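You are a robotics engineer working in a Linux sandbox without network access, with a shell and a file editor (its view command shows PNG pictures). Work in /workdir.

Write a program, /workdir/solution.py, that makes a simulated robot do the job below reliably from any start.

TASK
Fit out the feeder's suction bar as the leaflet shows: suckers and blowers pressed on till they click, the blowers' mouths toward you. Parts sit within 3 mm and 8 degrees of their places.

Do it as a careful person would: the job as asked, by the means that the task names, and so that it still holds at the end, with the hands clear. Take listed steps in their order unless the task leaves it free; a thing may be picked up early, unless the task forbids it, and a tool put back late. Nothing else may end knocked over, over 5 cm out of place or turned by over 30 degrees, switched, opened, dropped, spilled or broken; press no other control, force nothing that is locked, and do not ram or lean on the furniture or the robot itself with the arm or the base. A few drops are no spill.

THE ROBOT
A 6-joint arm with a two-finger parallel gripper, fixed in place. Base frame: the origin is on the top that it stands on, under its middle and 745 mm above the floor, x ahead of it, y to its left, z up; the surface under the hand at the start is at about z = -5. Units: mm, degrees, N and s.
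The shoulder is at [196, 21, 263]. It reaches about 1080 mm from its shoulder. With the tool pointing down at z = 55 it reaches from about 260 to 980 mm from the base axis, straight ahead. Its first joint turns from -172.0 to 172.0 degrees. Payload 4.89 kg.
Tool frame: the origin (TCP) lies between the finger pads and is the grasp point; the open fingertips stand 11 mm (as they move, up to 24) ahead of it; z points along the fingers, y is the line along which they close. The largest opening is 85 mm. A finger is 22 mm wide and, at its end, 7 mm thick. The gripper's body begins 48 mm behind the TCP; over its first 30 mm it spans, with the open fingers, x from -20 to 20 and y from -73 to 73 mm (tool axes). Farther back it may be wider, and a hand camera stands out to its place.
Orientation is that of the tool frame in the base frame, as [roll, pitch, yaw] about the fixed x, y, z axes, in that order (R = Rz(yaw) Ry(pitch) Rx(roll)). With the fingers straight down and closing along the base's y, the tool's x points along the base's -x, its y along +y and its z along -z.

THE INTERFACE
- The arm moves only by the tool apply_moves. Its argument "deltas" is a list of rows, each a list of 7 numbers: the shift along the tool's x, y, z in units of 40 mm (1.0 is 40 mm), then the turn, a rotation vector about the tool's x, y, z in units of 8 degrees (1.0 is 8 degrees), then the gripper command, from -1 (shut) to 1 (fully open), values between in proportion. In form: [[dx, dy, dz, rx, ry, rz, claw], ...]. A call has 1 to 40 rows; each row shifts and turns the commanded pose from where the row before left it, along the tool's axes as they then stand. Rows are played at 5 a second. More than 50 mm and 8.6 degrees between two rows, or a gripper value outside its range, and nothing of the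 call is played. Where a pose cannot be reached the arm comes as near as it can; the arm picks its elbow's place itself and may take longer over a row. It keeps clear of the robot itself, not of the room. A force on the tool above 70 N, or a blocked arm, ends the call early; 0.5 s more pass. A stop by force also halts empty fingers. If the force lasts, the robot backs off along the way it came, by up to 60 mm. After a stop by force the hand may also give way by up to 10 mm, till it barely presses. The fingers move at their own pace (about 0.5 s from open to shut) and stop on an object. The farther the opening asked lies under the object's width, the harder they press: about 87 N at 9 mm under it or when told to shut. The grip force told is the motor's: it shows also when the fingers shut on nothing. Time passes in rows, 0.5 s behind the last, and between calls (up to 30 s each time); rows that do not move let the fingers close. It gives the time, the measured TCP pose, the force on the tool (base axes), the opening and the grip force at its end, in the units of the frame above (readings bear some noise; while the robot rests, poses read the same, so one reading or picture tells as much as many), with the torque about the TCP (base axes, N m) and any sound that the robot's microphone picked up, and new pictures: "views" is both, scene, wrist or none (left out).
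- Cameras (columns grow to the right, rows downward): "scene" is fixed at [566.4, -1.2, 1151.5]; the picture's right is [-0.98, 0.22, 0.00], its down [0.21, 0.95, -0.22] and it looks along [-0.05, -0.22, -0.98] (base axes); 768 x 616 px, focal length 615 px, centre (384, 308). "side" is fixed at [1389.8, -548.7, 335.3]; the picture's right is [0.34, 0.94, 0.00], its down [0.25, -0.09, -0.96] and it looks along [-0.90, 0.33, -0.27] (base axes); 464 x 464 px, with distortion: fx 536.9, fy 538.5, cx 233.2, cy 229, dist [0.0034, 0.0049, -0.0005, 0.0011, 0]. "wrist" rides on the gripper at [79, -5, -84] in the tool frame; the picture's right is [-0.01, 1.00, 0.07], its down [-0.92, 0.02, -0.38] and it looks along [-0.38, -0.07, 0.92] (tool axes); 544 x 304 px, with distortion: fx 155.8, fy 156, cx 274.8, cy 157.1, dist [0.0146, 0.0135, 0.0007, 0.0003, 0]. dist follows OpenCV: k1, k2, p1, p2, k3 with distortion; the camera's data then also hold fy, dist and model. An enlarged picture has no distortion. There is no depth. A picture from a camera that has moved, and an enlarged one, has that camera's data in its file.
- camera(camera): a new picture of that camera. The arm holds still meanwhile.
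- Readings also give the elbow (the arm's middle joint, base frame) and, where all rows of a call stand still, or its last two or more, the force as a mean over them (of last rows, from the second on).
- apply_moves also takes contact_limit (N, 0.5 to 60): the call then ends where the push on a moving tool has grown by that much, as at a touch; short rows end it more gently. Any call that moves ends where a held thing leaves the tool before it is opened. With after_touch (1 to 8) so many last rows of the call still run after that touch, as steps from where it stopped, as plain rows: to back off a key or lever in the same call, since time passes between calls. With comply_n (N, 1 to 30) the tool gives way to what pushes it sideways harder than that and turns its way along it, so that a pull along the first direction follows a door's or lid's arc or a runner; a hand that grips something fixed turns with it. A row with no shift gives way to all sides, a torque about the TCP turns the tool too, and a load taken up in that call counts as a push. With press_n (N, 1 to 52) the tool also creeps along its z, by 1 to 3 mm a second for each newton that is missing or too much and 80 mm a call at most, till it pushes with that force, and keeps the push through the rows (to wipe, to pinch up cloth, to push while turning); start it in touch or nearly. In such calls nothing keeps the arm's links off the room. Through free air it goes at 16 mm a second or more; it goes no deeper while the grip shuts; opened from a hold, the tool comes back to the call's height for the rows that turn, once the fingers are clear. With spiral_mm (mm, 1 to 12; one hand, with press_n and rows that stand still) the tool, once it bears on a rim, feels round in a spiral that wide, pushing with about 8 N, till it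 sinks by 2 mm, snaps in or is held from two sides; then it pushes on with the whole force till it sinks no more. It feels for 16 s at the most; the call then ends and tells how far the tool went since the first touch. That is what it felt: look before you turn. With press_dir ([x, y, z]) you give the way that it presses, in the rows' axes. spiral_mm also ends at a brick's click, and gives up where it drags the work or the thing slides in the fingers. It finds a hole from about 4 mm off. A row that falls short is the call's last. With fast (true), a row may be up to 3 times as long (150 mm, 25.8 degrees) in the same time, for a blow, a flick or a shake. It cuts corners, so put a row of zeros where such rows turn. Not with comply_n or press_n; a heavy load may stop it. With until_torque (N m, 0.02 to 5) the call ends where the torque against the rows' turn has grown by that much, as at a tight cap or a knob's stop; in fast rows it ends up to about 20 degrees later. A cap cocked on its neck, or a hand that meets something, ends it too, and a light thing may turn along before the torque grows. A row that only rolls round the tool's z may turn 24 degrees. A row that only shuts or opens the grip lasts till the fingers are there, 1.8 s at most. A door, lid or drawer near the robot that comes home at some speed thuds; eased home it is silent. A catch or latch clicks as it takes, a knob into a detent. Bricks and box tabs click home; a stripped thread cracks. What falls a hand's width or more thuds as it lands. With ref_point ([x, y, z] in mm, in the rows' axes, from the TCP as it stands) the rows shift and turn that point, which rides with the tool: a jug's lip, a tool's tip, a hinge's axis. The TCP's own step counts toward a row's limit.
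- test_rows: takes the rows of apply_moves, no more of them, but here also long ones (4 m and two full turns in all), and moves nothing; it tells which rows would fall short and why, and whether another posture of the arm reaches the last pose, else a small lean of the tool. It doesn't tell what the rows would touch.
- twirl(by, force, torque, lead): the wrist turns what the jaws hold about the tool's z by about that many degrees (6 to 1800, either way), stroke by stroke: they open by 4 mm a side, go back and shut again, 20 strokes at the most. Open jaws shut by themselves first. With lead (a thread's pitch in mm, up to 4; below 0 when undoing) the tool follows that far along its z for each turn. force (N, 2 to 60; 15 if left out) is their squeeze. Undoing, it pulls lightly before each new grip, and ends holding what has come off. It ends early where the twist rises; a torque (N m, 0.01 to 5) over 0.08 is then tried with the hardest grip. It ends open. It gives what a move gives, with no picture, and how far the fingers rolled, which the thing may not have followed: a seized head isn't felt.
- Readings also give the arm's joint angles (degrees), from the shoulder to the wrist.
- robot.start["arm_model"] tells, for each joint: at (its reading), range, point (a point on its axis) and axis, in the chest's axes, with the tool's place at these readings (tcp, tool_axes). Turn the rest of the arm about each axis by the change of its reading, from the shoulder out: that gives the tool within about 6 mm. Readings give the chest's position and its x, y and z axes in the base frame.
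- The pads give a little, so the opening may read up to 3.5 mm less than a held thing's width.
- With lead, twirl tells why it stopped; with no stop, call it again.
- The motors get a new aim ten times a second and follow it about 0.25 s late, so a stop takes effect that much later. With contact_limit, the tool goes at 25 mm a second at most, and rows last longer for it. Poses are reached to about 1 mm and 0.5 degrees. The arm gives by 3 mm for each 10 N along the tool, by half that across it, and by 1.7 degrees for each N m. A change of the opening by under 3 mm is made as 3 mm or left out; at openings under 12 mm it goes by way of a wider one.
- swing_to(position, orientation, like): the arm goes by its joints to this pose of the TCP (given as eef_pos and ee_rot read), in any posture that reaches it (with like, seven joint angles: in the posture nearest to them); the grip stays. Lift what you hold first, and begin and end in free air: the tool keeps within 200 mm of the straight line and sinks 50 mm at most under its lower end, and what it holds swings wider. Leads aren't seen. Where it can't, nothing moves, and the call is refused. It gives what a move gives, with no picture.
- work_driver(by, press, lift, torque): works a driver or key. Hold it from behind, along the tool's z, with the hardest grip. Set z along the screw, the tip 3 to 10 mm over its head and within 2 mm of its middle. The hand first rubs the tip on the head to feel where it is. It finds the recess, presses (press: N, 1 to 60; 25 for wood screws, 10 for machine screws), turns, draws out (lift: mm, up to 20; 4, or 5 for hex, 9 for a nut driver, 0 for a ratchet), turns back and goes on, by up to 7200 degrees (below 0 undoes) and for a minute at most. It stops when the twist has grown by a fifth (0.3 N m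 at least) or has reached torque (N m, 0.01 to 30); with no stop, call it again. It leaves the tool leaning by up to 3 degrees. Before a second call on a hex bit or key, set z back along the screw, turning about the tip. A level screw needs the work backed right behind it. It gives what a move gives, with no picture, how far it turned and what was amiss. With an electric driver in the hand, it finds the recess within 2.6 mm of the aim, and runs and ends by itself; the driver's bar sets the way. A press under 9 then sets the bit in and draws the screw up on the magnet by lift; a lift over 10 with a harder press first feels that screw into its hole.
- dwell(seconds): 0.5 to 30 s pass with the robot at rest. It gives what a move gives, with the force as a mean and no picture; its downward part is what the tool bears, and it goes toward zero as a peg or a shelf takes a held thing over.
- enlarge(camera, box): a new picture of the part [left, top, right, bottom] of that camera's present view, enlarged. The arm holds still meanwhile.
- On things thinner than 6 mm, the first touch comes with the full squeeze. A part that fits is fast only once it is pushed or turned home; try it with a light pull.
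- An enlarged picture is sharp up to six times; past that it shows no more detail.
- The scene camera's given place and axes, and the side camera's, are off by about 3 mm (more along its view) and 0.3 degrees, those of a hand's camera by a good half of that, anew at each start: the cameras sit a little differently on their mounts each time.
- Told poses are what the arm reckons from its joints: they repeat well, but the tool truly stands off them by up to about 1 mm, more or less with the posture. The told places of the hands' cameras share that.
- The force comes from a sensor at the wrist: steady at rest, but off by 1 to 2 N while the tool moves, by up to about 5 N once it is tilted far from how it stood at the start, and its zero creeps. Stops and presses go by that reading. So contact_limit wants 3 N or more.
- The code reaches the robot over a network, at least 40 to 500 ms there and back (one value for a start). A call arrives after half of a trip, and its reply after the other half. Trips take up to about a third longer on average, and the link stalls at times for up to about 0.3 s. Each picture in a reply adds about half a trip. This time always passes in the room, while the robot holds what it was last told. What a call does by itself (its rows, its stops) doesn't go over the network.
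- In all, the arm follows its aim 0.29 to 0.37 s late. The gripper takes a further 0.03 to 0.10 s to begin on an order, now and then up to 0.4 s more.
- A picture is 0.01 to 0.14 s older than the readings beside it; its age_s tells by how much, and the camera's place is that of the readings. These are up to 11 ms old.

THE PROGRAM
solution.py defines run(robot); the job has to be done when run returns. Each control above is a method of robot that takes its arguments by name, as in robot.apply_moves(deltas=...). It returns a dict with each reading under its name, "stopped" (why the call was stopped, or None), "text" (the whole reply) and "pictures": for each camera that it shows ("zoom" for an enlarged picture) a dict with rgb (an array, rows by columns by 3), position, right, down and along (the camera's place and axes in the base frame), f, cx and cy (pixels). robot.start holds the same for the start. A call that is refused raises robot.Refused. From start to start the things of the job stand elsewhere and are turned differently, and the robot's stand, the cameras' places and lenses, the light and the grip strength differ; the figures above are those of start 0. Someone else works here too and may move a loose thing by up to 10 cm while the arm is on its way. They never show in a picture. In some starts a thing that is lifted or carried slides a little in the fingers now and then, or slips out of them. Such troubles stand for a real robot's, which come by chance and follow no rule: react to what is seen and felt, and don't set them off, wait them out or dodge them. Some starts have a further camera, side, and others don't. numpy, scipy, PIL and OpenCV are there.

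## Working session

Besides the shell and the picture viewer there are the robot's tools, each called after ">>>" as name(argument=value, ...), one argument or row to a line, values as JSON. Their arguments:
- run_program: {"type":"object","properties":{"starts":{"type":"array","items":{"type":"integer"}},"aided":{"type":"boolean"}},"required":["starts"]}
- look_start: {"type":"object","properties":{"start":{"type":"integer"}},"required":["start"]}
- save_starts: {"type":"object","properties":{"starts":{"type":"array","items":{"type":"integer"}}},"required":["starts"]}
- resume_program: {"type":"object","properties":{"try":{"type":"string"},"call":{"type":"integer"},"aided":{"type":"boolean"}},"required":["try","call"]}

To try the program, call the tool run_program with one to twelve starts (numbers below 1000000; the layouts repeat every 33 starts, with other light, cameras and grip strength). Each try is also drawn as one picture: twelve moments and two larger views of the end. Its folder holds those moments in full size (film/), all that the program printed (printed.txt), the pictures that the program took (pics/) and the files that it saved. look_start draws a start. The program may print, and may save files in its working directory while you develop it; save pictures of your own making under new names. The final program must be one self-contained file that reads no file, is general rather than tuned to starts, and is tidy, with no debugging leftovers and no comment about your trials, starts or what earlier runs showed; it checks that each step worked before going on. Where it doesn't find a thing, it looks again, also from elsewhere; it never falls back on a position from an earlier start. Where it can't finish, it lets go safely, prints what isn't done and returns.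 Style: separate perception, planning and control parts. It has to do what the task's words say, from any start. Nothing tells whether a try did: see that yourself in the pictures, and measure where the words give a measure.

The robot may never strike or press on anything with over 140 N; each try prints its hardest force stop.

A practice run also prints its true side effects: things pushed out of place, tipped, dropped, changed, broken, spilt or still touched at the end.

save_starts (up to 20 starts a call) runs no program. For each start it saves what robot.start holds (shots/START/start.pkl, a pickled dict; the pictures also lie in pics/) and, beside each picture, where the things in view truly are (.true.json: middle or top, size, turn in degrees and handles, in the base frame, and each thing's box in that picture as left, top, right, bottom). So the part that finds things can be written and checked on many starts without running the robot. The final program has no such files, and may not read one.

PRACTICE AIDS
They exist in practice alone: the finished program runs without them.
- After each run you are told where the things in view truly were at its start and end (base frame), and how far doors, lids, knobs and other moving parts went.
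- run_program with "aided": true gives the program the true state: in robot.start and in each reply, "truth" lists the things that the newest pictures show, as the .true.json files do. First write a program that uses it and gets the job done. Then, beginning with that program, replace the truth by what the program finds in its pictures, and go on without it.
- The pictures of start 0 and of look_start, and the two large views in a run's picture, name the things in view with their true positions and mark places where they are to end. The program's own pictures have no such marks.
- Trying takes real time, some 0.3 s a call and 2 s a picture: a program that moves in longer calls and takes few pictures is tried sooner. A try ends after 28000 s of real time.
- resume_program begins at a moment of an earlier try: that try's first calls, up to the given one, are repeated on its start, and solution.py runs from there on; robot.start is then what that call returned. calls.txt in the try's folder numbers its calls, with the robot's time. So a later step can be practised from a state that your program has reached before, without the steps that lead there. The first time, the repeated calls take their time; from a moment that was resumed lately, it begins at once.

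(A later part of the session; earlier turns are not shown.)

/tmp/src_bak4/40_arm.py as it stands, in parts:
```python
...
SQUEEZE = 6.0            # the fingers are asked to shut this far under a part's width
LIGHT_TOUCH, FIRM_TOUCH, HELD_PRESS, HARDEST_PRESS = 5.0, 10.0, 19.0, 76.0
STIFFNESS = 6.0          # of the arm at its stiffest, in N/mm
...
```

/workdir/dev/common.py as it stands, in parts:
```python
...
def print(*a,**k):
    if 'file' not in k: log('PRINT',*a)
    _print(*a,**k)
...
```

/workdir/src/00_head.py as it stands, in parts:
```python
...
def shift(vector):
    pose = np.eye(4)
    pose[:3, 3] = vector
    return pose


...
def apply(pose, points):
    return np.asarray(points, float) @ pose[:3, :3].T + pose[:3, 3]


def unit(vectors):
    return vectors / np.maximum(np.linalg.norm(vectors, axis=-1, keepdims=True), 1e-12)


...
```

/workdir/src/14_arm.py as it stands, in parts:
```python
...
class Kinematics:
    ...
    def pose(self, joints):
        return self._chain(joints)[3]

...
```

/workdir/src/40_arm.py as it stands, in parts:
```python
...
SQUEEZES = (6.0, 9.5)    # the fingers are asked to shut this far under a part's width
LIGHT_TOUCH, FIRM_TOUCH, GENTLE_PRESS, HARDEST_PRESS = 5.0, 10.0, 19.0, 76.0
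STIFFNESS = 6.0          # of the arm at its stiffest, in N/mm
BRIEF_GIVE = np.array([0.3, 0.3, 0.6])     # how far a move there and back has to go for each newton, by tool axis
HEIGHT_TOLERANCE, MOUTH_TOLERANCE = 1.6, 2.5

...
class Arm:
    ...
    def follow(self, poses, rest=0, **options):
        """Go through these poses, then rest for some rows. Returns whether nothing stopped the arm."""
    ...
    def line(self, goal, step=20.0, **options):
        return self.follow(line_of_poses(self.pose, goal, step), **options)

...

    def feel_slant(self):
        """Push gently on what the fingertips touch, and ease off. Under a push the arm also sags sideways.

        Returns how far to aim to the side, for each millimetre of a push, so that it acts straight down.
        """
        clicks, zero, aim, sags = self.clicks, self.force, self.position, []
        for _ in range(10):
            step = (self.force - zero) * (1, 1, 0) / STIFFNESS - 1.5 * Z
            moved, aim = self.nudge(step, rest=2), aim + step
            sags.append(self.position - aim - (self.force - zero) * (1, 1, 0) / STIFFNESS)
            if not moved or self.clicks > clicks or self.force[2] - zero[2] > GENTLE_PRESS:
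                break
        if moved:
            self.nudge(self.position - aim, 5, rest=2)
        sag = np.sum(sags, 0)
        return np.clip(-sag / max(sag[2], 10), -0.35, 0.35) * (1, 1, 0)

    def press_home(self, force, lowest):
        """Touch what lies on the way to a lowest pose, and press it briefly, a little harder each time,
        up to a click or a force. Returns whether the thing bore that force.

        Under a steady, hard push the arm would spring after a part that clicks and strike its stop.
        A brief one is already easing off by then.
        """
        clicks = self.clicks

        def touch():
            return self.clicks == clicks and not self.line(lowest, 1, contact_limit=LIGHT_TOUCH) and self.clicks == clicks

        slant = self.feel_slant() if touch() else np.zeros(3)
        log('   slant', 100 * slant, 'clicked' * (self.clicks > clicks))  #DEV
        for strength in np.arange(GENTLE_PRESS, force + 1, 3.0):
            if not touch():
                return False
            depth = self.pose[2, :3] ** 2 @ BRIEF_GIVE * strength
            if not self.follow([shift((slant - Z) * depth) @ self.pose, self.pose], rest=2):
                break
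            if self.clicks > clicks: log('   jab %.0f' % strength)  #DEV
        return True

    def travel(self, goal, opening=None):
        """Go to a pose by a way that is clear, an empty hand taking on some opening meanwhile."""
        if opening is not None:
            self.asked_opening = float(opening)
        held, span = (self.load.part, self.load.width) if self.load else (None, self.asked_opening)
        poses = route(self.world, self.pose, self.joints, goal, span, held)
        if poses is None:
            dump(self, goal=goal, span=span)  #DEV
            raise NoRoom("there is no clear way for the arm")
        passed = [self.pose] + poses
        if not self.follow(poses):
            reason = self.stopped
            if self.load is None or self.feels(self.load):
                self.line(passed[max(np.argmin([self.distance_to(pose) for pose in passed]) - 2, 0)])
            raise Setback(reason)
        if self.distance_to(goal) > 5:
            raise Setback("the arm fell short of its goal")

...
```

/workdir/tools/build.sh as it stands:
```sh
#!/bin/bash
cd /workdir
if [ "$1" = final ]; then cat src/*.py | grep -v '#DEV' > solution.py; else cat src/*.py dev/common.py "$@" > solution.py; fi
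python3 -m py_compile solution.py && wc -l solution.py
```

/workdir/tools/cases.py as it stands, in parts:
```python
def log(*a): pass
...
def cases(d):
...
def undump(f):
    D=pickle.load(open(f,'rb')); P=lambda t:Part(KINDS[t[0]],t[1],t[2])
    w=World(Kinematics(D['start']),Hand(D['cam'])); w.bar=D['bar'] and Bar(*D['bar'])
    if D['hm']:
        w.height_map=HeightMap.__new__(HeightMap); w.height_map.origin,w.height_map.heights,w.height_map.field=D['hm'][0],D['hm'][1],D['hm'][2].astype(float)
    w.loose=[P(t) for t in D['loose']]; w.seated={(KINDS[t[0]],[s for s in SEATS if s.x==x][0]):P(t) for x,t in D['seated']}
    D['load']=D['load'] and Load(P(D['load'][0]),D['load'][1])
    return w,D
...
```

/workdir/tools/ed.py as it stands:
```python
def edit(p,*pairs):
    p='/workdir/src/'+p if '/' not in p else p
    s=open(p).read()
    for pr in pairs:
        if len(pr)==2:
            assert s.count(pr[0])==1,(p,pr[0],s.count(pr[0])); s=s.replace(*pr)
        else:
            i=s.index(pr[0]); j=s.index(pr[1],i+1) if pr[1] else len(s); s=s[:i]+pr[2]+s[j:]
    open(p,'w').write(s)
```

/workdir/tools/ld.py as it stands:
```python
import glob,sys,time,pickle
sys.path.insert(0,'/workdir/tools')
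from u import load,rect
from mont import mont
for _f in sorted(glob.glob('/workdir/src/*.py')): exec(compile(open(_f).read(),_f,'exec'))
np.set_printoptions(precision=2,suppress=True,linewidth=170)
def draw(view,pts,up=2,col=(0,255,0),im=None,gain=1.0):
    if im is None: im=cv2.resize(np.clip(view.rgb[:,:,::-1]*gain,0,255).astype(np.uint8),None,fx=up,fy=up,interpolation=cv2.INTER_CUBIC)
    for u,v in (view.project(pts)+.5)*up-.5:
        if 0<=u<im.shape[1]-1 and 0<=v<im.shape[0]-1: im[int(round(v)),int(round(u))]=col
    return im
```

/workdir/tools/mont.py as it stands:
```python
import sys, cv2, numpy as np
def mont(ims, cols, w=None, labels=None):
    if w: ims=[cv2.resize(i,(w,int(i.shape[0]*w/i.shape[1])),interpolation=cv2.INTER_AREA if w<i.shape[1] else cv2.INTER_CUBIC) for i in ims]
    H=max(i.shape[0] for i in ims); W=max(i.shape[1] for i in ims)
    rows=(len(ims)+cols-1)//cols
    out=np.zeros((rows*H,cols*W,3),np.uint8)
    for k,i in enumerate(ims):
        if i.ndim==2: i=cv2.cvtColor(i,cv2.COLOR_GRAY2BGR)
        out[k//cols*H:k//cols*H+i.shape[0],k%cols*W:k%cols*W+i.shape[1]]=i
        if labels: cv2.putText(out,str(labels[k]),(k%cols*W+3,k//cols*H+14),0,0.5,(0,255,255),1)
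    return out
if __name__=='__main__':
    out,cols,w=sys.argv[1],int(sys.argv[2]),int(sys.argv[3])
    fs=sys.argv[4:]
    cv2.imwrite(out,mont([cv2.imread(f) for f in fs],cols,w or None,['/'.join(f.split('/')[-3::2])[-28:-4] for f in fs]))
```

```bash
cd /workdir; cat > /tmp/t.py <<'EOF'
exec(open('/workdir/tools/ld.py').read()); exec(open('/workdir/tools/cases.py').read())
import glob,re
rows=[]
for d in sorted(glob.glob('runs/054*')):
    w,D=undump(d+'/dump1.pkl')
    for l in open(d+'/log.txt'):
        m=re.search(r'deliver (-?\d+)',l)
        if m: x=float(m.group(1))
        m=re.search(r'fetch (\w+)',l)
        if m: c=m.group(1)
        m=re.search(r'press yaw (\S+) lean (\S+)',l)
        if m: yl=m.groups()
        m=re.search(r'slant \[(.*)\] (\w*)',l)
        if m:
            s=np.array([float(v) for v in m.group(1).split()]); p=apply(w.bar.frame,(x,0,0))-w.kinematics.root; p[2]=0; r=np.linalg.norm(p)
            sw=np.arctan2(p[1],p[0])-np.arcsin(w.kinematics.wrist_side/r); o=np.array([np.cos(sw),np.sin(sw),0])
            rows.append((round(r),d[-2:],c,'%.0f %.0f'%(s@o,s@np.cross(Z,o)),'y%s l%s'%yl,m.group(2)[:1]))
for r in sorted(rows): print(*r,end=' | ')
EOF
python3 /tmp/t.py
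```

```text
360 74 black -15 -3 y45 l0 c | 361 69 black -14 -2 y-90 l0  | 361 70 black 4 -1 y-45 l0 c | 385 73 black 4 5 y15 l0 c | 399 70 red -20 -3 y90 l0  | 407 74 red -28 -2 y90 l0  | 409 69 red -15 -4 y90 l0 c | 409 69 red -22 0 y75 l0  | 417 72 black -5 -1 y-105 l0 c | 421 43 black -12 2 y165 l0 c | 421 76 black -13 -1 y165 l0 c | 431 73 red -7 -3 y90 l0  | 432 77 red -25 9 y90 l0  | 436 66 black -23 -2 y90 l0 c | 439 75 black -7 -1 y150 l0 c | 440 70 blue -26 -1 y-45 l0 c | 448 71 red -24 -4 y90 l0  | 451 78 red -11 -4 y90 l0  | 456 69 blue -22 -1 y-90 l0  | 459 72 red -24 -2 y90 l0  | 466 43 red -21 4 y-90 l0  | 466 43 red -24 -11 y-90 l0  | 466 76 red -18 2 y-90 l0  | 476 77 blue 0 0 y-60 l0 c | 477 66 red -20 -7 y90 l0  | 478 73 blue 2 -5 y150 l0 c | 482 70 blue -15 -3 y-75 l0 c | 482 75 red 8 -0 y165 l0 c | 490 71 blue -15 -3 y165 l0 c | 494 78 blue -18 0 y165 l0  | 502 72 blue -11 -3 y-30 l0 c | 502 74 blue -25 -3 y-60 l0 c | 504 69 blue -15 -5 y-30 l0  | 512 43 blue -7 -1 y-180 l0 c | 512 76 blue -18 5 y-180 l0  | 512 76 steel -21 -3 y-180 l0  | 519 66 blue -14 -7 y90 l0 c | 524 73 blue -9 12 y-165 l0 c | 525 70 red -5 1 y90 l0 c | 527 75 blue -16 -6 y-45 l0 c | 534 71 blue -1 -6 y165 l0 c | 537 78 blue -19 7 y30 l0  | 546 72 blue 0 0 y-75 l0 c | 549 74 red -20 -7 y-90 l0 c | 552 69 red 1 -7 y90 l0 c | 558 43 blue -23 -0 y-180 l0  | 558 76 blue -15 0 y-180 l0  | 562 66 blue -16 3 y45 l0  | 567 77 red -8 -2 y-75 l0  | 570 70 black -19 -1 y-30 l0  | 570 73 red -18 -1 y-90 l0  | 572 75 blue -20 -2 y-135 l0 c | 578 71 red -5 -16 y-90 l0 c | 581 78 red -18 -0 y75 l0  | 591 72 red -23 -4 y90 l0  | 597 74 black -18 8 y-135 l0 c | 600 69 black -21 -4 y-60 l0  | 605 43 red -7 3 y-90 l0  | 605 76 red -19 2 y-90 l0  | 606 66 red -13 -0 y90 l0  | 617 73 black -15 2 y-165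 l0  | 618 75 red -4 1 y0 l0 c | 624 71 black -22 1 y-90 l0 c | 625 78 black -7 6 y120 l0  | 651 66 black -15 10 y105 l0 c | 652 43 black -23 1 y165 l0  | 652 76 black -16 1 y165 l0  | 
```

```bash
cd /workdir; cat > /tmp/e.py <<'EOF'
exec(open('/workdir/tools/ed.py').read())
edit('40_arm.py',
("    def feel_slant(self","    def travel(self",'''    def press_home(self, force, lowest):
        """Touch what lies on the way to a lowest pose, and press it briefly, a little harder each time,
        up to a click or a force. Returns whether the thing bore that force.

        Under a steady push the arm would spring after a part that clicks and strike its stop;
        a brief one is already easing off by then. A pushing arm also sags outward, which would
        wedge a pin in its hole, so the pushes are aimed a little inward.
        """
        clicks, inward = self.clicks, unit((self.world.kinematics.root - self.position) * (1, 1, 0))
        for strength, sag in zip(np.arange(FIRM_TOUCH, force + 1, 3.0), itertools.cycle(SAGS)):
            if self.line(lowest, 1, contact_limit=LIGHT_TOUCH) or self.clicks > clicks:
                return False
            way = (sag * inward - Z) * strength * (self.pose[2, :3] ** 2 @ BRIEF_GIVE)
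            borne = not self.follow([shift(way) @ self.pose, self.pose], rest=2)
            if borne or self.clicks > clicks:
                log('   jab %.0f' % strength)  #DEV
                return borne
        return True

'''),
("LIGHT_TOUCH, FIRM_TOUCH, GENTLE_PRESS, HARDEST_PRESS","LIGHT_TOUCH, FIRM_TOUCH, HELD_PRESS, HARDEST_PRESS"),
("HEIGHT_TOLERANCE, MOUTH","SAGS = (0.2, 0.16, 0.24)     # the hand's likely drift from the first joint, for each millimetre of a push\nHEIGHT_TOLERANCE, MOUTH"))
edit('44_job.py',("GENTLE_PRESS","HELD_PRESS"))
EOF
python3 /tmp/e.py; tools/build.sh
```

```text
2434 solution.py
```

>>> run_program(
  starts=[43,78,79,80,81,82,83,84,85,100,101,102],
  aided=true,
)

```text
start 43: the program ran to its end; ended at 804 s after 534 calls; force stops 1, the hardest at 71 N; side effects: none; picture: runs/055_start43/film.png
truly, at the start (base frame, mm): long brass sleeve middle [254.0, -468.0, 4.0], turned 58.0 degrees; short steel sleeve middle [315.0, -744.0, -1.0], turned 6.0 degrees; long brass sleeve middle [515.0, -571.0, 4.0], turned 143.0 degrees; short steel sleeve middle [134.0, -232.0, -1.0], turned 85.0 degrees; big black sucker middle [369.0, -140.0, 2.0], turned 58.0 degrees; small blue sucker middle [260.0, -217.0, 2.0], turned 95.0 degrees; red blower middle [424.0, -723.0, 0.0], turned -119.0 degrees; big black sucker middle [188.0, -323.0, 2.0], turned -116.0 degrees; small blue sucker middle [457.0, -618.0, 2.0], turned 28.0 degrees; red blower middle [491.0, -481.0, 0.0], turned -84.0 degrees
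truly, at the end (base frame, mm): long brass sleeve middle [320.0, -332.0, 49.0], turned 73.0 degrees; short steel sleeve middle [350.0, -477.0, 44.0], turned 21.0 degrees; long brass sleeve middle [371.0, -574.0, 49.0], turned 143.0 degrees; short steel sleeve middle [340.0, -429.0, 44.0], turned 100.0 degrees; big black sucker middle [371.0, -573.0, 73.0], turned 27.0 degrees; small blue sucker middle [340.0, -428.0, 63.0], turned 64.0 degrees; red blower middle [322.0, -382.0, 46.0], turned -78.0 degrees; big black sucker middle [319.0, -332.0, 73.0], turned -100.0 degrees; small blue sucker middle [350.0, -477.0, 63.0], turned 28.0 degrees; red blower middle [352.0, -527.0, 46.0], turned -76.0 degrees; tall can with yellow ink middle [205.0, -875.0, 67.0], turned 75.0 degrees; drilled block middle [560.0, -754.0, 0.0], turned -65.0 degrees; leaflet middle [630.0, -290.0, 133.0], turned -84.0 degrees
long brass sleeve: it is not where it was seen
the suction bar is fitted out

start 78: the program ran to its end; ended at 980 s after 639 calls; force stops 1, the hardest at 86 N; side effects: none; picture: runs/055_start78/film.png
truly, at the start (base frame, mm): long brass sleeve middle [1004.0, -38.0, 3.0], turned 165.0 degrees; short steel sleeve middle [731.0, 51.0, -1.0], turned -21.0 degrees; long brass sleeve middle [364.0, -125.0, 3.0], turned 113.0 degrees; short steel sleeve middle [231.0, -285.0, -1.0], turned -90.0 degrees; big black sucker middle [960.0, 54.0, 1.0], turned -42.0 degrees; small blue sucker middle [479.0, -247.0, 1.0], turned 153.0 degrees; red blower middle [847.0, 40.0, -1.0], turned -75.0 degrees; big black sucker middle [737.0, -118.0, 1.0], turned -174.0 degrees; small blue sucker middle [504.0, -178.0, 1.0], turned -169.0 degrees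; red blower middle [592.0, 8.0, -1.0], turned 16.0 degrees; leaflet middle [617.0, 195.0, 120.0], turned 19.0 degrees; drier bottle middle [309.0, 35.0, 102.0], turned -11.0 degrees; drilled block middle [837.0, 93.0, 0.0], turned 14.0 degrees
truly, at the end (base frame, mm): long brass sleeve middle [684.0, -47.0, 46.0], turned 149.0 degrees; short steel sleeve middle [593.0, -69.0, 42.0], turned -42.0 degrees; long brass sleeve middle [457.0, -102.0, 46.0], turned 127.0 degrees; short steel sleeve middle [547.0, -81.0, 42.0], turned -31.0 degrees; big black sucker middle [684.0, -47.0, 69.0], turned -57.0 degrees; small blue sucker middle [593.0, -69.0, 60.0], turned -178.0 degrees; red blower middle [640.0, -66.0, 44.0], turned 12.0 degrees; big black sucker middle [456.0, -102.0, 69.0], turned 166.0 degrees; small blue sucker middle [547.0, -80.0, 60.0], turned -154.0 degrees; red blower middle [504.0, -99.0, 43.0], turned 13.0 degrees; leaflet middle [617.0, 195.0, 120.0], turned 19.0 degrees; drilled block middle [837.0, 94.0, 0.0], turned 14.0 degrees; drier bottle middle [309.0, 35.0, 102.0], turned -11.0 degrees; steel pile corner middle [1020.0, -239.0, 126.0], turned -143.0 degrees
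big black sucker: the fingers did not get hold of it
big black sucker: it is not where it was seen
red blower: stopped in row 13: the held thing left the tool; the commanded pose is now the measured one
a red blower slipped out of the fingers
the suction bar is fitted out

start 79: the program ran to its end; ended at 792 s after 499 calls; force stops 0; side effects: none; picture: runs/055_start79/film.png
truly, at the start (base frame, mm): 
truly, at the end (base frame, mm): 
the suction bar is fitted out

start 80: the program ran to its end; ended at 732 s after 517 calls; force stops 0; side effects: none; picture: runs/055_start80/film.png
truly, at the start (base frame, mm): long brass sleeve middle [492.0, -7.0, 7.0], turned -79.0 degrees; short steel sleeve middle [374.0, 183.0, 2.0], turned 48.0 degrees; long brass sleeve middle [458.0, 287.0, 7.0], turned 83.0 degrees; short steel sleeve middle [552.0, 65.0, 2.0], turned 14.0 degrees; big black sucker middle [348.0, 271.0, 5.0], turned 125.0 degrees; small blue sucker middle [257.0, 207.0, 5.0], turned 69.0 degrees; red blower middle [469.0, 208.0, 3.0], turned -94.0 degrees; big black sucker middle [686.0, 150.0, 5.0], turned -10.0 degrees; small blue sucker middle [621.0, 92.0, 5.0], turned 95.0 degrees; red blower middle [772.0, 394.0, 3.0], turned -165.0 degrees
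truly, at the end (base frame, mm): long brass sleeve middle [449.0, 127.0, 53.0], turned -64.0 degrees; short steel sleeve middle [558.0, 230.0, 48.0], turned 49.0 degrees; long brass sleeve middle [629.0, 298.0, 53.0], turned 69.0 degrees; short steel sleeve middle [521.0, 195.0, 48.0], turned 29.0 degrees; big black sucker middle [450.0, 126.0, 77.0], turned 95.0 degrees; small blue sucker middle [522.0, 195.0, 67.0], turned 55.0 degrees; red blower middle [588.0, 269.0, 50.0], turned -135.0 degrees; big black sucker middle [630.0, 298.0, 77.0], turned 5.0 degrees; small blue sucker middle [558.0, 229.0, 67.0], turned 109.0 degrees; red blower middle [480.0, 166.0, 50.0], turned -135.0 degrees; drilled block middle [380.0, -120.0, 3.0], turned -135.0 degrees; leaflet middle [762.0, -65.0, 117.0], turned -139.0 degrees
the suction bar is fitted out

start 81: the program ran to its end; ended at 1096 s after 586 calls; force stops 0; side effects: none; picture: runs/055_start81/film.png
truly, at the start (base frame, mm): long brass sleeve middle [609.0, -73.0, 7.0], turned -15.0 degrees; short steel sleeve middle [671.0, -413.0, 3.0], turned 6.0 degrees; long brass sleeve middle [474.0, -293.0, 7.0], turned -31.0 degrees; short steel sleeve middle [316.0, 46.0, 3.0], turned -93.0 degrees; big black sucker middle [748.0, -307.0, 6.0], turned 142.0 degrees; small blue sucker middle [634.0, -279.0, 6.0], turned -128.0 degrees; red blower middle [387.0, 30.0, 4.0], turned 135.0 degrees; big black sucker middle [592.0, -321.0, 6.0], turned 158.0 degrees; small blue sucker middle [948.0, -38.0, 6.0], turned -79.0 degrees; red blower middle [731.0, -154.0, 4.0], turned -63.0 degrees
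truly, at the end (base frame, mm): long brass sleeve middle [473.0, -83.0, 50.0], turned -46.0 degrees; short steel sleeve middle [587.0, -161.0, 45.0], turned 20.0 degrees; long brass sleeve middle [664.0, -213.0, 50.0], turned 14.0 degrees; short steel sleeve middle [549.0, -135.0, 45.0], turned -139.0 degrees; big black sucker middle [473.0, -83.0, 73.0], turned 146.0 degrees; small blue sucker middle [588.0, -161.0, 63.0], turned -128.0 degrees; red blower middle [507.0, -115.0, 48.0], turned -34.0 degrees; big black sucker middle [664.0, -213.0, 73.0], turned 172.0 degrees; small blue sucker middle [549.0, -135.0, 63.0], turned -153.0 degrees; red blower middle [622.0, -193.0, 47.0], turned -34.0 degrees; leaflet middle [697.0, 81.0, 118.0], turned -42.0 degrees; drilled block middle [884.0, -214.0, 4.0], turned 17.0 degrees
long brass sleeve: the fingers did not get hold of it
long brass sleeve: it is not where it was seen
the suction bar is fitted out

start 82: the program ran to its end; ended at 741 s after 520 calls; force stops 1, the hardest at 79 N; side effects: none; picture: runs/055_start82/film.png
truly, at the start (base frame, mm): long brass sleeve middle [323.0, 103.0, 7.0], turned -136.0 degrees; short steel sleeve middle [208.0, 681.0, 2.0], turned 76.0 degrees; long brass sleeve middle [161.0, 774.0, 7.0], turned -30.0 degrees; short steel sleeve middle [28.0, 496.0, 2.0], turned -166.0 degrees; big black sucker middle [376.0, 269.0, 5.0], turned -116.0 degrees; small blue sucker middle [-17.0, 514.0, 5.0], turned 3.0 degrees; red blower middle [83.0, 542.0, 3.0], turned -98.0 degrees; big black sucker middle [400.0, 446.0, 5.0], turned 117.0 degrees; small blue sucker middle [-8.0, 690.0, 5.0], turned 176.0 degrees; red blower middle [156.0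, 283.0, 3.0], turned -44.0 degrees
truly, at the end (base frame, mm): long brass sleeve middle [175.0, 364.0, 51.0], turned -76.0 degrees; short steel sleeve middle [163.0, 459.0, 46.0], turned 77.0 degrees; long brass sleeve middle [145.0, 600.0, 51.0], turned -43.0 degrees; short steel sleeve middle [157.0, 506.0, 46.0], turned 178.0 degrees; big black sucker middle [145.0, 600.0, 74.0], turned -72.0 degrees; small blue sucker middle [163.0, 459.0, 64.0], turned -25.0 degrees; red blower middle [177.0, 413.0, 48.0], turned 96.0 degrees; big black sucker middle [175.0, 365.0, 74.0], turned 132.0 degrees; small blue sucker middle [157.0, 506.0, 64.0], turned 161.0 degrees; red blower middle [159.0, 554.0, 48.0], turned 98.0 degrees; drilled block middle [-4.0, 800.0, 14.0], turned 57.0 degrees; leaflet middle [-178.0, 415.0, 129.0], turned 93.0 degrees
the suction bar is fitted out

start 83: the program ran to its end; ended at 883 s after 515 calls; force stops 0; side effects: none; picture: runs/055_start83/film.png
truly, at the start (base frame, mm): long brass sleeve middle [570.0, -200.0, 11.0], turned -97.0 degrees; short steel sleeve middle [556.0, -454.0, 6.0], turned -5.0 degrees; long brass sleeve middle [352.0, -317.0, 11.0], turned -54.0 degrees; short steel sleeve middle [315.0, -100.0, 6.0], turned 160.0 degrees; big black sucker middle [498.0, -335.0, 9.0], turned -106.0 degrees; small blue sucker middle [728.0, -262.0, 9.0], turned 4.0 degrees; red blower middle [215.0, -288.0, 7.0], turned -69.0 degrees; big black sucker middle [253.0, -99.0, 9.0], turned 165.0 degrees; small blue sucker middle [479.0, -221.0, 9.0], turned 55.0 degrees; red blower middle [543.0, -154.0, 7.0], turned -93.0 degrees; drilled block middle [173.0, -397.0, 7.0], turned 170.0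 degrees; leaflet middle [421.0, -609.0, 130.0], turned -178.0 degrees; feeder spares pack middle [8.0, -528.0, 27.0], turned -143.0 degrees
truly, at the end (base frame, mm): long brass sleeve middle [626.0, -278.0, 54.0], turned -79.0 degrees; short steel sleeve middle [532.0, -272.0, 49.0], turned 9.0 degrees; long brass sleeve middle [393.0, -264.0, 54.0], turned -83.0 degrees; short steel sleeve middle [486.0, -270.0, 49.0], turned 161.0 degrees; big black sucker middle [393.0, -265.0, 77.0], turned -105.0 degrees; small blue sucker middle [533.0, -273.0, 67.0], turned -10.0 degrees; red blower middle [440.0, -260.0, 51.0], turned 177.0 degrees; big black sucker middle [626.0, -278.0, 77.0], turned -163.0 degrees; small blue sucker middle [486.0, -270.0, 67.0], turned 9.0 degrees; red blower middle [580.0, -268.0, 51.0], turned 176.0 degrees; leaflet middle [421.0, -609.0, 130.0], turned -178.0 degrees; drilled block middle [173.0, -397.0, 7.0], turned 170.0 degrees; vacuum flask middle [870.0, -389.0, 131.0], turned -35.0 degrees
the suction bar is fitted out

start 84: the program ran to its end; ended at 883 s after 526 calls; force stops 0; side effects: none; picture: runs/055_start84/film.png
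truly, at the start (base frame, mm): long brass sleeve middle [407.0, -292.0, 3.0], turned 26.0 degrees; short steel sleeve middle [552.0, 349.0, -2.0], turned 162.0 degrees; long brass sleeve middle [615.0, 29.0, 3.0], turned 126.0 degrees; short steel sleeve middle [328.0, 95.0, -2.0], turned -81.0 degrees; big black sucker middle [548.0, 171.0, 1.0], turned -75.0 degrees; small blue sucker middle [251.0, -218.0, 1.0], turned 122.0 degrees; red blower middle [474.0, 111.0, -1.0], turned -65.0 degrees; big black sucker middle [914.0, 292.0, 1.0], turned -15.0 degrees; small blue sucker middle [712.0, 202.0, 1.0], turned 111.0 degrees; red blower middle [349.0, 18.0, -1.0], turned 12.0 degrees
truly, at the end (base frame, mm): long brass sleeve middle [461.0, -2.0, 45.0], turned 102.0 degrees; short steel sleeve middle [579.0, 70.0, 41.0], turned 132.0 degrees; long brass sleeve middle [659.0, 119.0, 45.0], turned 127.0 degrees; short steel sleeve middle [539.0, 46.0, 41.0], turned -82.0 degrees; big black sucker middle [659.0, 119.0, 68.0], turned -75.0 degrees; small blue sucker middle [540.0, 46.0, 59.0], turned 180.0 degrees; red blower middle [496.0, 29.0, 43.0], turned -148.0 degrees; big black sucker middle [460.0, -2.0, 68.0], turned -45.0 degrees; small blue sucker middle [580.0, 71.0, 59.0], turned 110.0 degrees; red blower middle [615.0, 101.0, 44.0], turned -148.0 degrees; leaflet middle [680.0, -181.0, 115.0], turned -131.0 degrees; drilled block middle [350.0, -248.0, 9.0], turned -133.0 degrees
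the suction bar is fitted out

start 85: the program ran to its end; ended at 749 s after 501 calls; force stops 0; side effects: spray bottle tipped; spray bottle was pushed out of place; picture: runs/055_start85/film.png
truly, at the start (base frame, mm): long brass sleeve middle [549.0, -99.0, 9.0], turned 84.0 degrees; short steel sleeve middle [373.0, -255.0, 4.0], turned -103.0 degrees; long brass sleeve middle [857.0, -107.0, 9.0], turned -133.0 degrees; short steel sleeve middle [291.0, -54.0, 4.0], turned 11.0 degrees; big black sucker middle [981.0, -126.0, 7.0], turned 34.0 degrees; small blue sucker middle [500.0, -4.0, 7.0], turned -136.0 degrees; red blower middle [553.0, -254.0, 5.0], turned 0.0 degrees; big black sucker middle [775.0, -58.0, 7.0], turned -119.0 degrees; small blue sucker middle [265.0, -213.0, 7.0], turned -101.0 degrees; red blower middle [491.0, -133.0, 5.0], turned -140.0 degrees; spray bottle middle [790.0, -241.0, 131.0], turned 65.0 degrees; fountain additive bottle middle [697.0, 85.0, 147.0], turned -166.0 degrees; leaflet middle [654.0, -486.0, 138.0], turned -175.0 degrees; drilled block middle [255.0, -309.0, 15.0], turned -173.0 degrees
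truly, at the end (base frame, mm): long brass sleeve middle [663.0, -162.0, 54.0], turned 85.0 degrees; short steel sleeve middle [518.0, -179.0, 49.0], turned -72.0 degrees; long brass sleeve middle [420.0, -190.0, 54.0], turned -148.0 degrees; short steel sleeve middle [566.0, -173.0, 49.0], turned 11.0 degrees; big black sucker middle [420.0, -190.0, 78.0], turned 4.0 degrees; small blue sucker middle [566.0, -173.0, 68.0], turned -152.0 degrees; red blower middle [468.0, -176.0, 51.0], turned -173.0 degrees; big black sucker middle [664.0, -162.0, 78.0], turned -134.0 degrees; small blue sucker middle [517.0, -179.0, 68.0], turned -71.0 degrees; red blower middle [614.0, -159.0, 51.0], turned -173.0 degrees; drilled block middle [255.0, -309.0, 15.0], turned -173.0 degrees; leaflet middle [654.0, -486.0, 138.0], turned -175.0 degrees; fountain additive bottle middle [697.0, 85.0, 147.0], turned -166.0 degrees
long brass sleeve: it is not where it was seen
the suction bar is fitted out

start 100: the program ran to its end; ended at 694 s after 451 calls; force stops 0; side effects: none; picture: runs/055_start100/film.png
truly, at the start (base frame, mm): long brass sleeve middle [589.0, -95.0, 5.0], turned -53.0 degrees; short steel sleeve middle [341.0, 176.0, 0.0], turned -106.0 degrees; long brass sleeve middle [414.0, -93.0, 5.0], turned 117.0 degrees; short steel sleeve middle [423.0, 121.0, 0.0], turned 38.0 degrees; big black sucker middle [-11.0, 399.0, 3.0], turned -109.0 degrees; small blue sucker middle [260.0, -15.0, 3.0], turned -54.0 degrees; red blower middle [498.0, -240.0, 1.0], turned 138.0 degrees; big black sucker middle [137.0, 280.0, 3.0], turned -18.0 degrees; small blue sucker middle [442.0, 159.0, 3.0], turned 64.0 degrees; red blower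 middle [342.0, -78.0, 1.0], turned 138.0 degrees; spray powder carton middle [711.0, 143.0, 92.0], turned -148.0 degrees; drilled block middle [656.0, -50.0, 12.0], turned -85.0 degrees; leaflet middle [433.0, 377.0, 115.0], turned -30.0 degrees
truly, at the end (base frame, mm): long brass sleeve middle [235.0, 159.0, 51.0], turned 154.0 degrees; short steel sleeve middle [347.0, 62.0, 46.0], turned -152.0 degrees; long brass sleeve middle [422.0, -4.0, 51.0], turned 135.0 degrees; short steel sleeve middle [310.0, 94.0, 46.0], turned 153.0 degrees; big black sucker middle [235.0, 159.0, 75.0], turned 176.0 degrees; small blue sucker middle [347.0, 61.0, 65.0], turned -23.0 degrees; red blower middle [267.0, 121.0, 48.0], turned -42.0 degrees; big black sucker middle [422.0, -4.0, 75.0], turned -92.0 degrees; small blue sucker middle [310.0, 94.0, 65.0], turned -131.0 degrees; red blower middle [379.0, 23.0, 48.0], turned -43.0 degrees; spray powder carton middle [711.0, 143.0, 92.0], turned -148.0 degrees; drilled block middle [656.0, -50.0, 12.0], turned -85.0 degrees; leaflet middle [433.0, 377.0, 115.0], turned -30.0 degrees
the suction bar is fitted out

start 101: the program ran to its end; ended at 748 s after 509 calls; force stops 0; side effects: none; picture: runs/055_start101/film.png
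truly, at the start (base frame, mm): long brass sleeve middle [446.0, -590.0, 9.0], turned 73.0 degrees; short steel sleeve middle [109.0, -411.0, 4.0], turned 69.0 degrees; long brass sleeve middle [593.0, -514.0, 9.0], turned 150.0 degrees; short steel sleeve middle [108.0, -546.0, 4.0], turned 30.0 degrees; big black sucker middle [217.0, -624.0, 7.0], turned 54.0 degrees; small blue sucker middle [322.0, -479.0, 7.0], turned -66.0 degrees; red blower middle [282.0, -357.0, 5.0], turned 57.0 degrees; big black sucker middle [497.0, -689.0, 7.0], turned -61.0 degrees; small blue sucker middle [169.0, -564.0, 7.0], turned -153.0 degrees; red blower middle [293.0, -277.0, 5.0], turned -99.0 degrees
truly, at the end (base frame, mm): long brass sleeve middle [366.0, -588.0, 53.0], turned 41.0 degrees; short steel sleeve middle [249.0, -502.0, 48.0], turned 83.0 degrees; long brass sleeve middle [172.0, -444.0, 53.0], turned 91.0 degrees; short steel sleeve middle [288.0, -531.0, 48.0], turned 45.0 degrees; big black sucker middle [366.0, -588.0, 76.0], turned 70.0 degrees; small blue sucker middle [288.0, -531.0, 67.0], turned -95.0 degrees; red blower middle [215.0, -467.0, 50.0], turned 143.0 degrees; big black sucker middle [172.0, -445.0, 76.0], turned -89.0 degrees; small blue sucker middle [249.0, -502.0, 67.0], turned -138.0 degrees; red blower middle [331.0, -554.0, 50.0], turned 143.0 degrees; leaflet middle [117.0, -794.0, 134.0], turned 149.0 degrees; leather ink dabber middle [472.0, -421.0, 46.0], turned 96.0 degrees; drilled block middle [-80.0, -403.0, 5.0], turned 170.0 degrees
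red blower: stopped in row 7: the held thing left the tool; the commanded pose is now the measured one
a red blower slipped out of the fingers
the suction bar is fitted out

start 102: the program ran to its end; ended at 796 s after 562 calls; force stops 0; side effects: none; picture: runs/055_start102/film.png
truly, at the start (base frame, mm): 
truly, at the end (base frame, mm): 
short steel sleeve: the fingers did not get hold of it
short steel sleeve: it is not where it was seen
red blower: it does not show on its seat
a red blower slipped out of the fingers
the suction bar is fitted out
```

```bash
cd /workdir; ls runs | tail -15; ls runs/055_start85; cat runs/055_start85/log.txt | head -120
```

```text
054_start76
054_start77
054_start78
055_start100
055_start101
055_start102
055_start43
055_start78
055_start79
055_start80
055_start81
055_start82
055_start83
055_start84
055_start85
calls.txt
cases.pkl
dump1.pkl
film
film.png
fit001.jpg
fit002.jpg
fit003.jpg
fit004.jpg
fit005.jpg
fit006.jpg
fit007.jpg
fit008.jpg
fit009.jpg
fit010.jpg
fit011.jpg
fit012.jpg
fit013.jpg
fit014.jpg
fit015.jpg
fit016.jpg
fit017.jpg
fit018.jpg
fit019.jpg
fit020.jpg
fit021.jpg
fit022.jpg
fit023.jpg
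fit024.jpg
fit025.jpg
fit026.jpg
fit027.jpg
fit028.jpg
fit029.jpg
fit030.jpg
fit031.jpg
fit032.jpg
fit033.jpg
fit034.jpg
fit035.jpg
fit036.jpg
fit037.jpg
fit038.jpg
fit039.jpg
fit040.jpg
fit041.jpg
fit042.jpg
fit043.jpg
fit044.jpg
fit045.jpg
fit046.jpg
fit047.jpg
fit048.jpg
fit049.jpg
fit050.jpg
fit051.jpg
fit052.jpg
fit053.jpg
fit054.jpg
fit055.jpg
fit056.jpg
fit057.jpg
fit058.jpg
fit059.jpg
fit060.jpg
fit061.jpg
fit062.jpg
fit063.jpg
fit064.jpg
fit065.jpg
fit066.jpg
fit067.jpg
fit068.jpg
log.txt
pics
printed.txt
solution.py
    1 bar scene [ 532.4 -173.4   39.6] scale 0.988 support 0.77
   42 bar seen 4 [ 541.4 -175.3   42. ] scale 0.981 support 0.82
   50 bar felt [ 541.4 -175.3   40.9] yaw -173.3 scale 0.981 support 0.82 [ 0.1 -0.6  1.7]
   50 scene offset [ 9.1 -2.2  0. ] support 0.68
   50       fit001 brass sup 0.78 (True, 0)
   50    lead scene brass [ 859. -107.] merit 0.78 ERR [ 1.4  0.1 -0.5] tilt 0/0
   50       fit002 brass sup 0.71 (True, 0)
   50    lead scene brass [549. -99.] merit 0.71 ERR [ 0.1  1.1 -0.5] tilt 0/0
   50       fit003 black sup 0.97 (True, 0)
   50    lead scene black [ 983. -125.] merit 0.97 ERR [ 1.4  0.5 -0.5] tilt 0/0
   50       fit004 black sup 0.91 (True, 0)
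   50    lead scene black [775. -57.] merit 0.91 ERR [ 0.4  0.4 -0.5] tilt 0/0
   50       fit005 blue sup 0.86 (True, 0)
   50    lead scene blue [499.  -3.] merit 0.86 ERR [-0.5  0.9 -0.5] tilt 0/0
   50       fit006 blue sup 0.00 (True, 0)
   50    lead scene blue [ 811. -305.] merit 0.00 ERR [ 313.5 -305.5   -0.5] tilt 0/0
   50       fit007 steel sup 0.61 (True, 0)
   50    lead scene steel [293. -51.] merit 0.61 ERR [-2.   1.  -0.4] tilt 0/0
   50       fit008 steel sup 0.00 (True, 0)
   50    lead scene steel [ 879. -489.] merit 0.00 ERR [ 508.  -234.7   -0.4] tilt 0/0
   50       fit009 steel sup 0.00 (True, 0)
   50    lead scene steel [1169.   35.] merit 0.00 ERR [784.3 284.4  -0.4] tilt 0/0
   50       fit010 steel sup 0.00 (True, 0)
   50    lead scene steel [ 795. -205.] merit 0.00 ERR [413.4  47.9  -0.4] tilt 0/0
   50       fit011 blue sup 0.55 (True, 0)
   50    lead wrist blue [ 263. -213.] merit 0.55 ERR [-1.1 -0.  -0.5] tilt 0/0
   50       fit012 red sup 0.71 (True, 90)
   50    lead wrist red [ 491. -141.] merit 0.71 ERR [-1.   0.8 -0.5] tilt 90/90 yaw 40/-140.0
   50       fit013 steel sup 0.38 (True, 90)
   50    lead wrist steel [ 373. -257.] merit 0.38 ERR [-10.6  -9.5   0.6] tilt 90/0
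   63       fit014 red sup 0.79 (True, 90)
   63    lead scene red [ 555. -243.] merit 0.79 ERR [-0.5  0.6 -0.5] tilt 90/90 yaw 180/0.0
   63 fetch brass [549.1 -97.9   8.5] tilt 0 yaw -135 lean 0 w 22
   72       fit015 brass sup 0.63 (True, 0)
   72    hover [549.2 -98.3   8.5] moved [ 0.1 -0.5  0. ] merit 0.63 ERR [ 0.2  0.7 -0.5] tilt 0/0
   83    grip 21.5 of 21.6, 51 N [-0.2 -0.4  0.2]
   84 deliver -125 yaw -135 lean 0 descent 59.4
   86       held kept [-0.1  0.2 -0.1] ang 0.0 sup 0.64 squash 1.00
   86       held slid [ 0.   0.1 -0.3] ang 0.4 sup 0.65 squash 1.00
   86       fit016 brass sup 0.64 (True, 0)
   86    load ERR [ 0.6  0.5 -0.3] tilt 0/0
   86    aim: bar [-0.2  0.5  0. ] hand [ 0.1 -0.2  0.1] [ 0. -0.  0.]
   97    depth 34.2 side [-0.1  0.1] F [ 0.2 -0.3  0.6] grip 21.5 51
  101       fit017 brass sup 0.70 (True, 0)
  101    seated: height 0.6 angle 0.0 ERR [0.3 0.9 0.2] tilt 0/0
  101 fetch brass [ 858.4 -106.9    8.5] tilt 0 yaw -120 lean 0 w 22
  104       fit018 brass sup 0.00 (False, 0)
  106       fit019 brass sup 0.00 (False, 0)
  111       fit020 brass sup 0.00 (False, 0)
  111 PRINT long brass sleeve: it is not where it was seen
  111       fit021 brass sup 0.73 (True, 0)
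  111    lead scene brass [905. -55.] merit 0.73 ERR [ 1.   0.9 -0.5] tilt 0/0
  111 fetch brass [904.  -54.1   8.5] tilt 0 yaw 0 lean 0 w 22
  115       fit022 brass sup 0.74 (True, 0)
  115    hover [902.8 -54.3   8.5] moved [-1.2 -0.1  0. ] merit 0.74 ERR [-0.2  0.7 -0.5] tilt 0/0
  124    grip 21.1 of 21.6, 41 N [-0.5 -0.5 -0.1]
  126 deliver 125 yaw -15 lean 0 descent 59.4
  130       held kept [0.3 0.4 0.2] ang 0.0 sup 0.57 squash 1.00
  130       held slid [0.3 0.4 0.2] ang 0.1 sup 0.57 squash 1.00
  130       fit023 brass sup 0.57 (True, 0)
  130    load ERR [0.1 0.8 0.4] tilt 0/1
  130    aim: bar [-0.1 -0.2  0. ] hand [-0.3 -0.4 -0.2] [ 0.  0. -0.]
  142    depth 34.2 side [ 0.1 -0. ] F [-0.8 -0.1  2.1] grip 21.1 41
  146       fit024 brass sup 0.70 (True, 0)
  146    seated: height 0.3 angle -0.0 ERR [-0.4  0.2 -0.1] tilt 0/0
  146 fetch steel [ 362.4 -264.5    4.6] tilt 90 yaw 38 lean -30 w 18
  155       fit025 steel sup 0.61 (True, 0)
  155    hover [ 373.  -254.     3.6] moved [10.6 10.6 -1. ] merit 0.61 ERR [-0.   1.  -0.4] tilt 0/0
  155 fetch steel [ 373.  -254.     3.6] tilt 0 yaw 60 lean 0 w 18
  160       fit026 steel sup 0.58 (True, 0)
  160    hover [ 372.4 -254.4    3.6] moved [-0.6 -0.4  0. ] merit 0.58 ERR [-0.6  0.6 -0.4] tilt 0/0
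  171    grip 17.0 of 17.7, 41 N [-0.3 -0.3  0.1]
  172 deliver 25 yaw 90 lean 0 descent 49.5
  175       held kept [-0.1  0.1 -0.1] ang 0.0 sup 0.60 squash 1.00
  175       held slid [ 0.   0.1 -0.2] ang 3.3 sup 0.62 squash 1.00
  175       fit027 steel sup 0.60 (True, 0)
  175    load ERR [-0.8  0.3  0.2] tilt 0/0
  175    aim: bar [-0.   0.1  0. ] hand [ 0.1 -0.1  0.1] [0. 0. 0.]
  186    depth 24.5 side [ 0.5 -0.2] F [-3.5 -0.3  1.2] grip 17.0 41
  189       fit028 steel sup 0.49 (True, 0)
  189    seated: height -0.3 angle 0.0 ERR [-0.3  0.9 -0.6] tilt 0/0
  189 fetch steel [289.  -53.    3.6] tilt 0 yaw 0 lean 20 w 18
  197       fit029 steel sup 0.59 (True, 0)
  197    hover [290.6 -53.9   3.6] moved [ 1.6 -0.9  0. ] merit 0.59 ERR [-0.4  0.1 -0.4] tilt 0/0
  208    grip 17.8 of 17.7, 49 N [-0.  -0.2  0.2]
  210 deliver -25 yaw 0 lean 20 descent 49.5
  213       held kept [ 0.3 -0.1  0.2] ang 0.0 sup 0.69 squash 1.00
  213       held slid [-0.4 -0.   1.1] ang 1.0 sup 0.76 squash 1.00
  213       fit030 steel sup 0.69 (True, 0)
  213    load ERR [ 0.   0.6 -0.1] tilt 0/0
  213    aim: bar [0.1 0.3 0. ] hand [-0.3  0.1 -0.2] [-0. -0.  0.]
  224    depth 24.5 side [ 0.3 -0.1] F [-0.5 -0.5  3. ] grip 17.8 49
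  227       fit031 steel sup 0.67 (True, 0)
  227    seated: height -0.9 angle -0.0 ERR [-0.3  0.6 -1.2] tilt 0/0
  227 fetch black [775.4 -57.6   6.5] tilt 0 yaw 0 lean 0 w 35
  230       fit032 black sup 0.85 (True, 0)
  230    hover [774.  -58.2   6.5] moved [-1.4 -0.7  0. ] merit 0.85 ERR [-1.  -0.2 -0.5] tilt 0/0
  237    grip 30.0 of 35.3, 3 N [-0.2 -0.2  1.4]
  238 deliver -125 yaw -15 lean 0 descent 33.8
  240       held kept [0.4 0.4 0.3] ang 0.0 sup 0.58 squash 0.86
  240       held slid [0.4 0.4 0.3] ang 0.5 sup 0.57 squash 0.86
  240       fit033 black sup 0.58 (True, 0)
  240    load ERR [-0.9  0.4  0.6] tilt 0/0
  240    aim: bar [-0.1  0.3  0. ] hand [-0.4 -0.4 -0.3] [-0.  0. -0.]
  250    spiral at 2.3
  257    !! [] stopped in row 3: it sank and bears again, or is held from two sides; the commanded pose i
  257    depth 7.5 side [-0.9  0.2] F [-1.3  0.1  8. ] grip 34.8 40
  260       fit034 black sup 0.81 (True, 1)
  260    seated: height 1.4 angle 0.0 ERR [ 0.1  0.7 -0.4] tilt 1/0
  260 press yaw -15 lean 0
  298    !! ['heard: snap'] 
  298    jab 37
  298    pressed: borne False felt height 0.9 side [-0. -0.]
  301       fit035 black sup 0.85 (True, 0)
  301    seated: height 0.6 angle -0.0 ERR [-0.8  0.5 -0.2] tilt 0/0
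  301 fetch black [ 982.4 -125.5    6.5] tilt 0 yaw 0 lean -10 w 35
  304       fit036 black sup 0.74 (True, 0)
  304    hover [ 981.  -125.7    6.5] moved [-1.5 -0.2  0. ] merit 0.74 ERR [-0.   0.3 -0.5] tilt 0/0
  316    grip 28.5 of 35.3, 4 N [-0.4 -0.3  0.5]
  318 deliver 125 yaw -30 lean -10 descent 33.8
```

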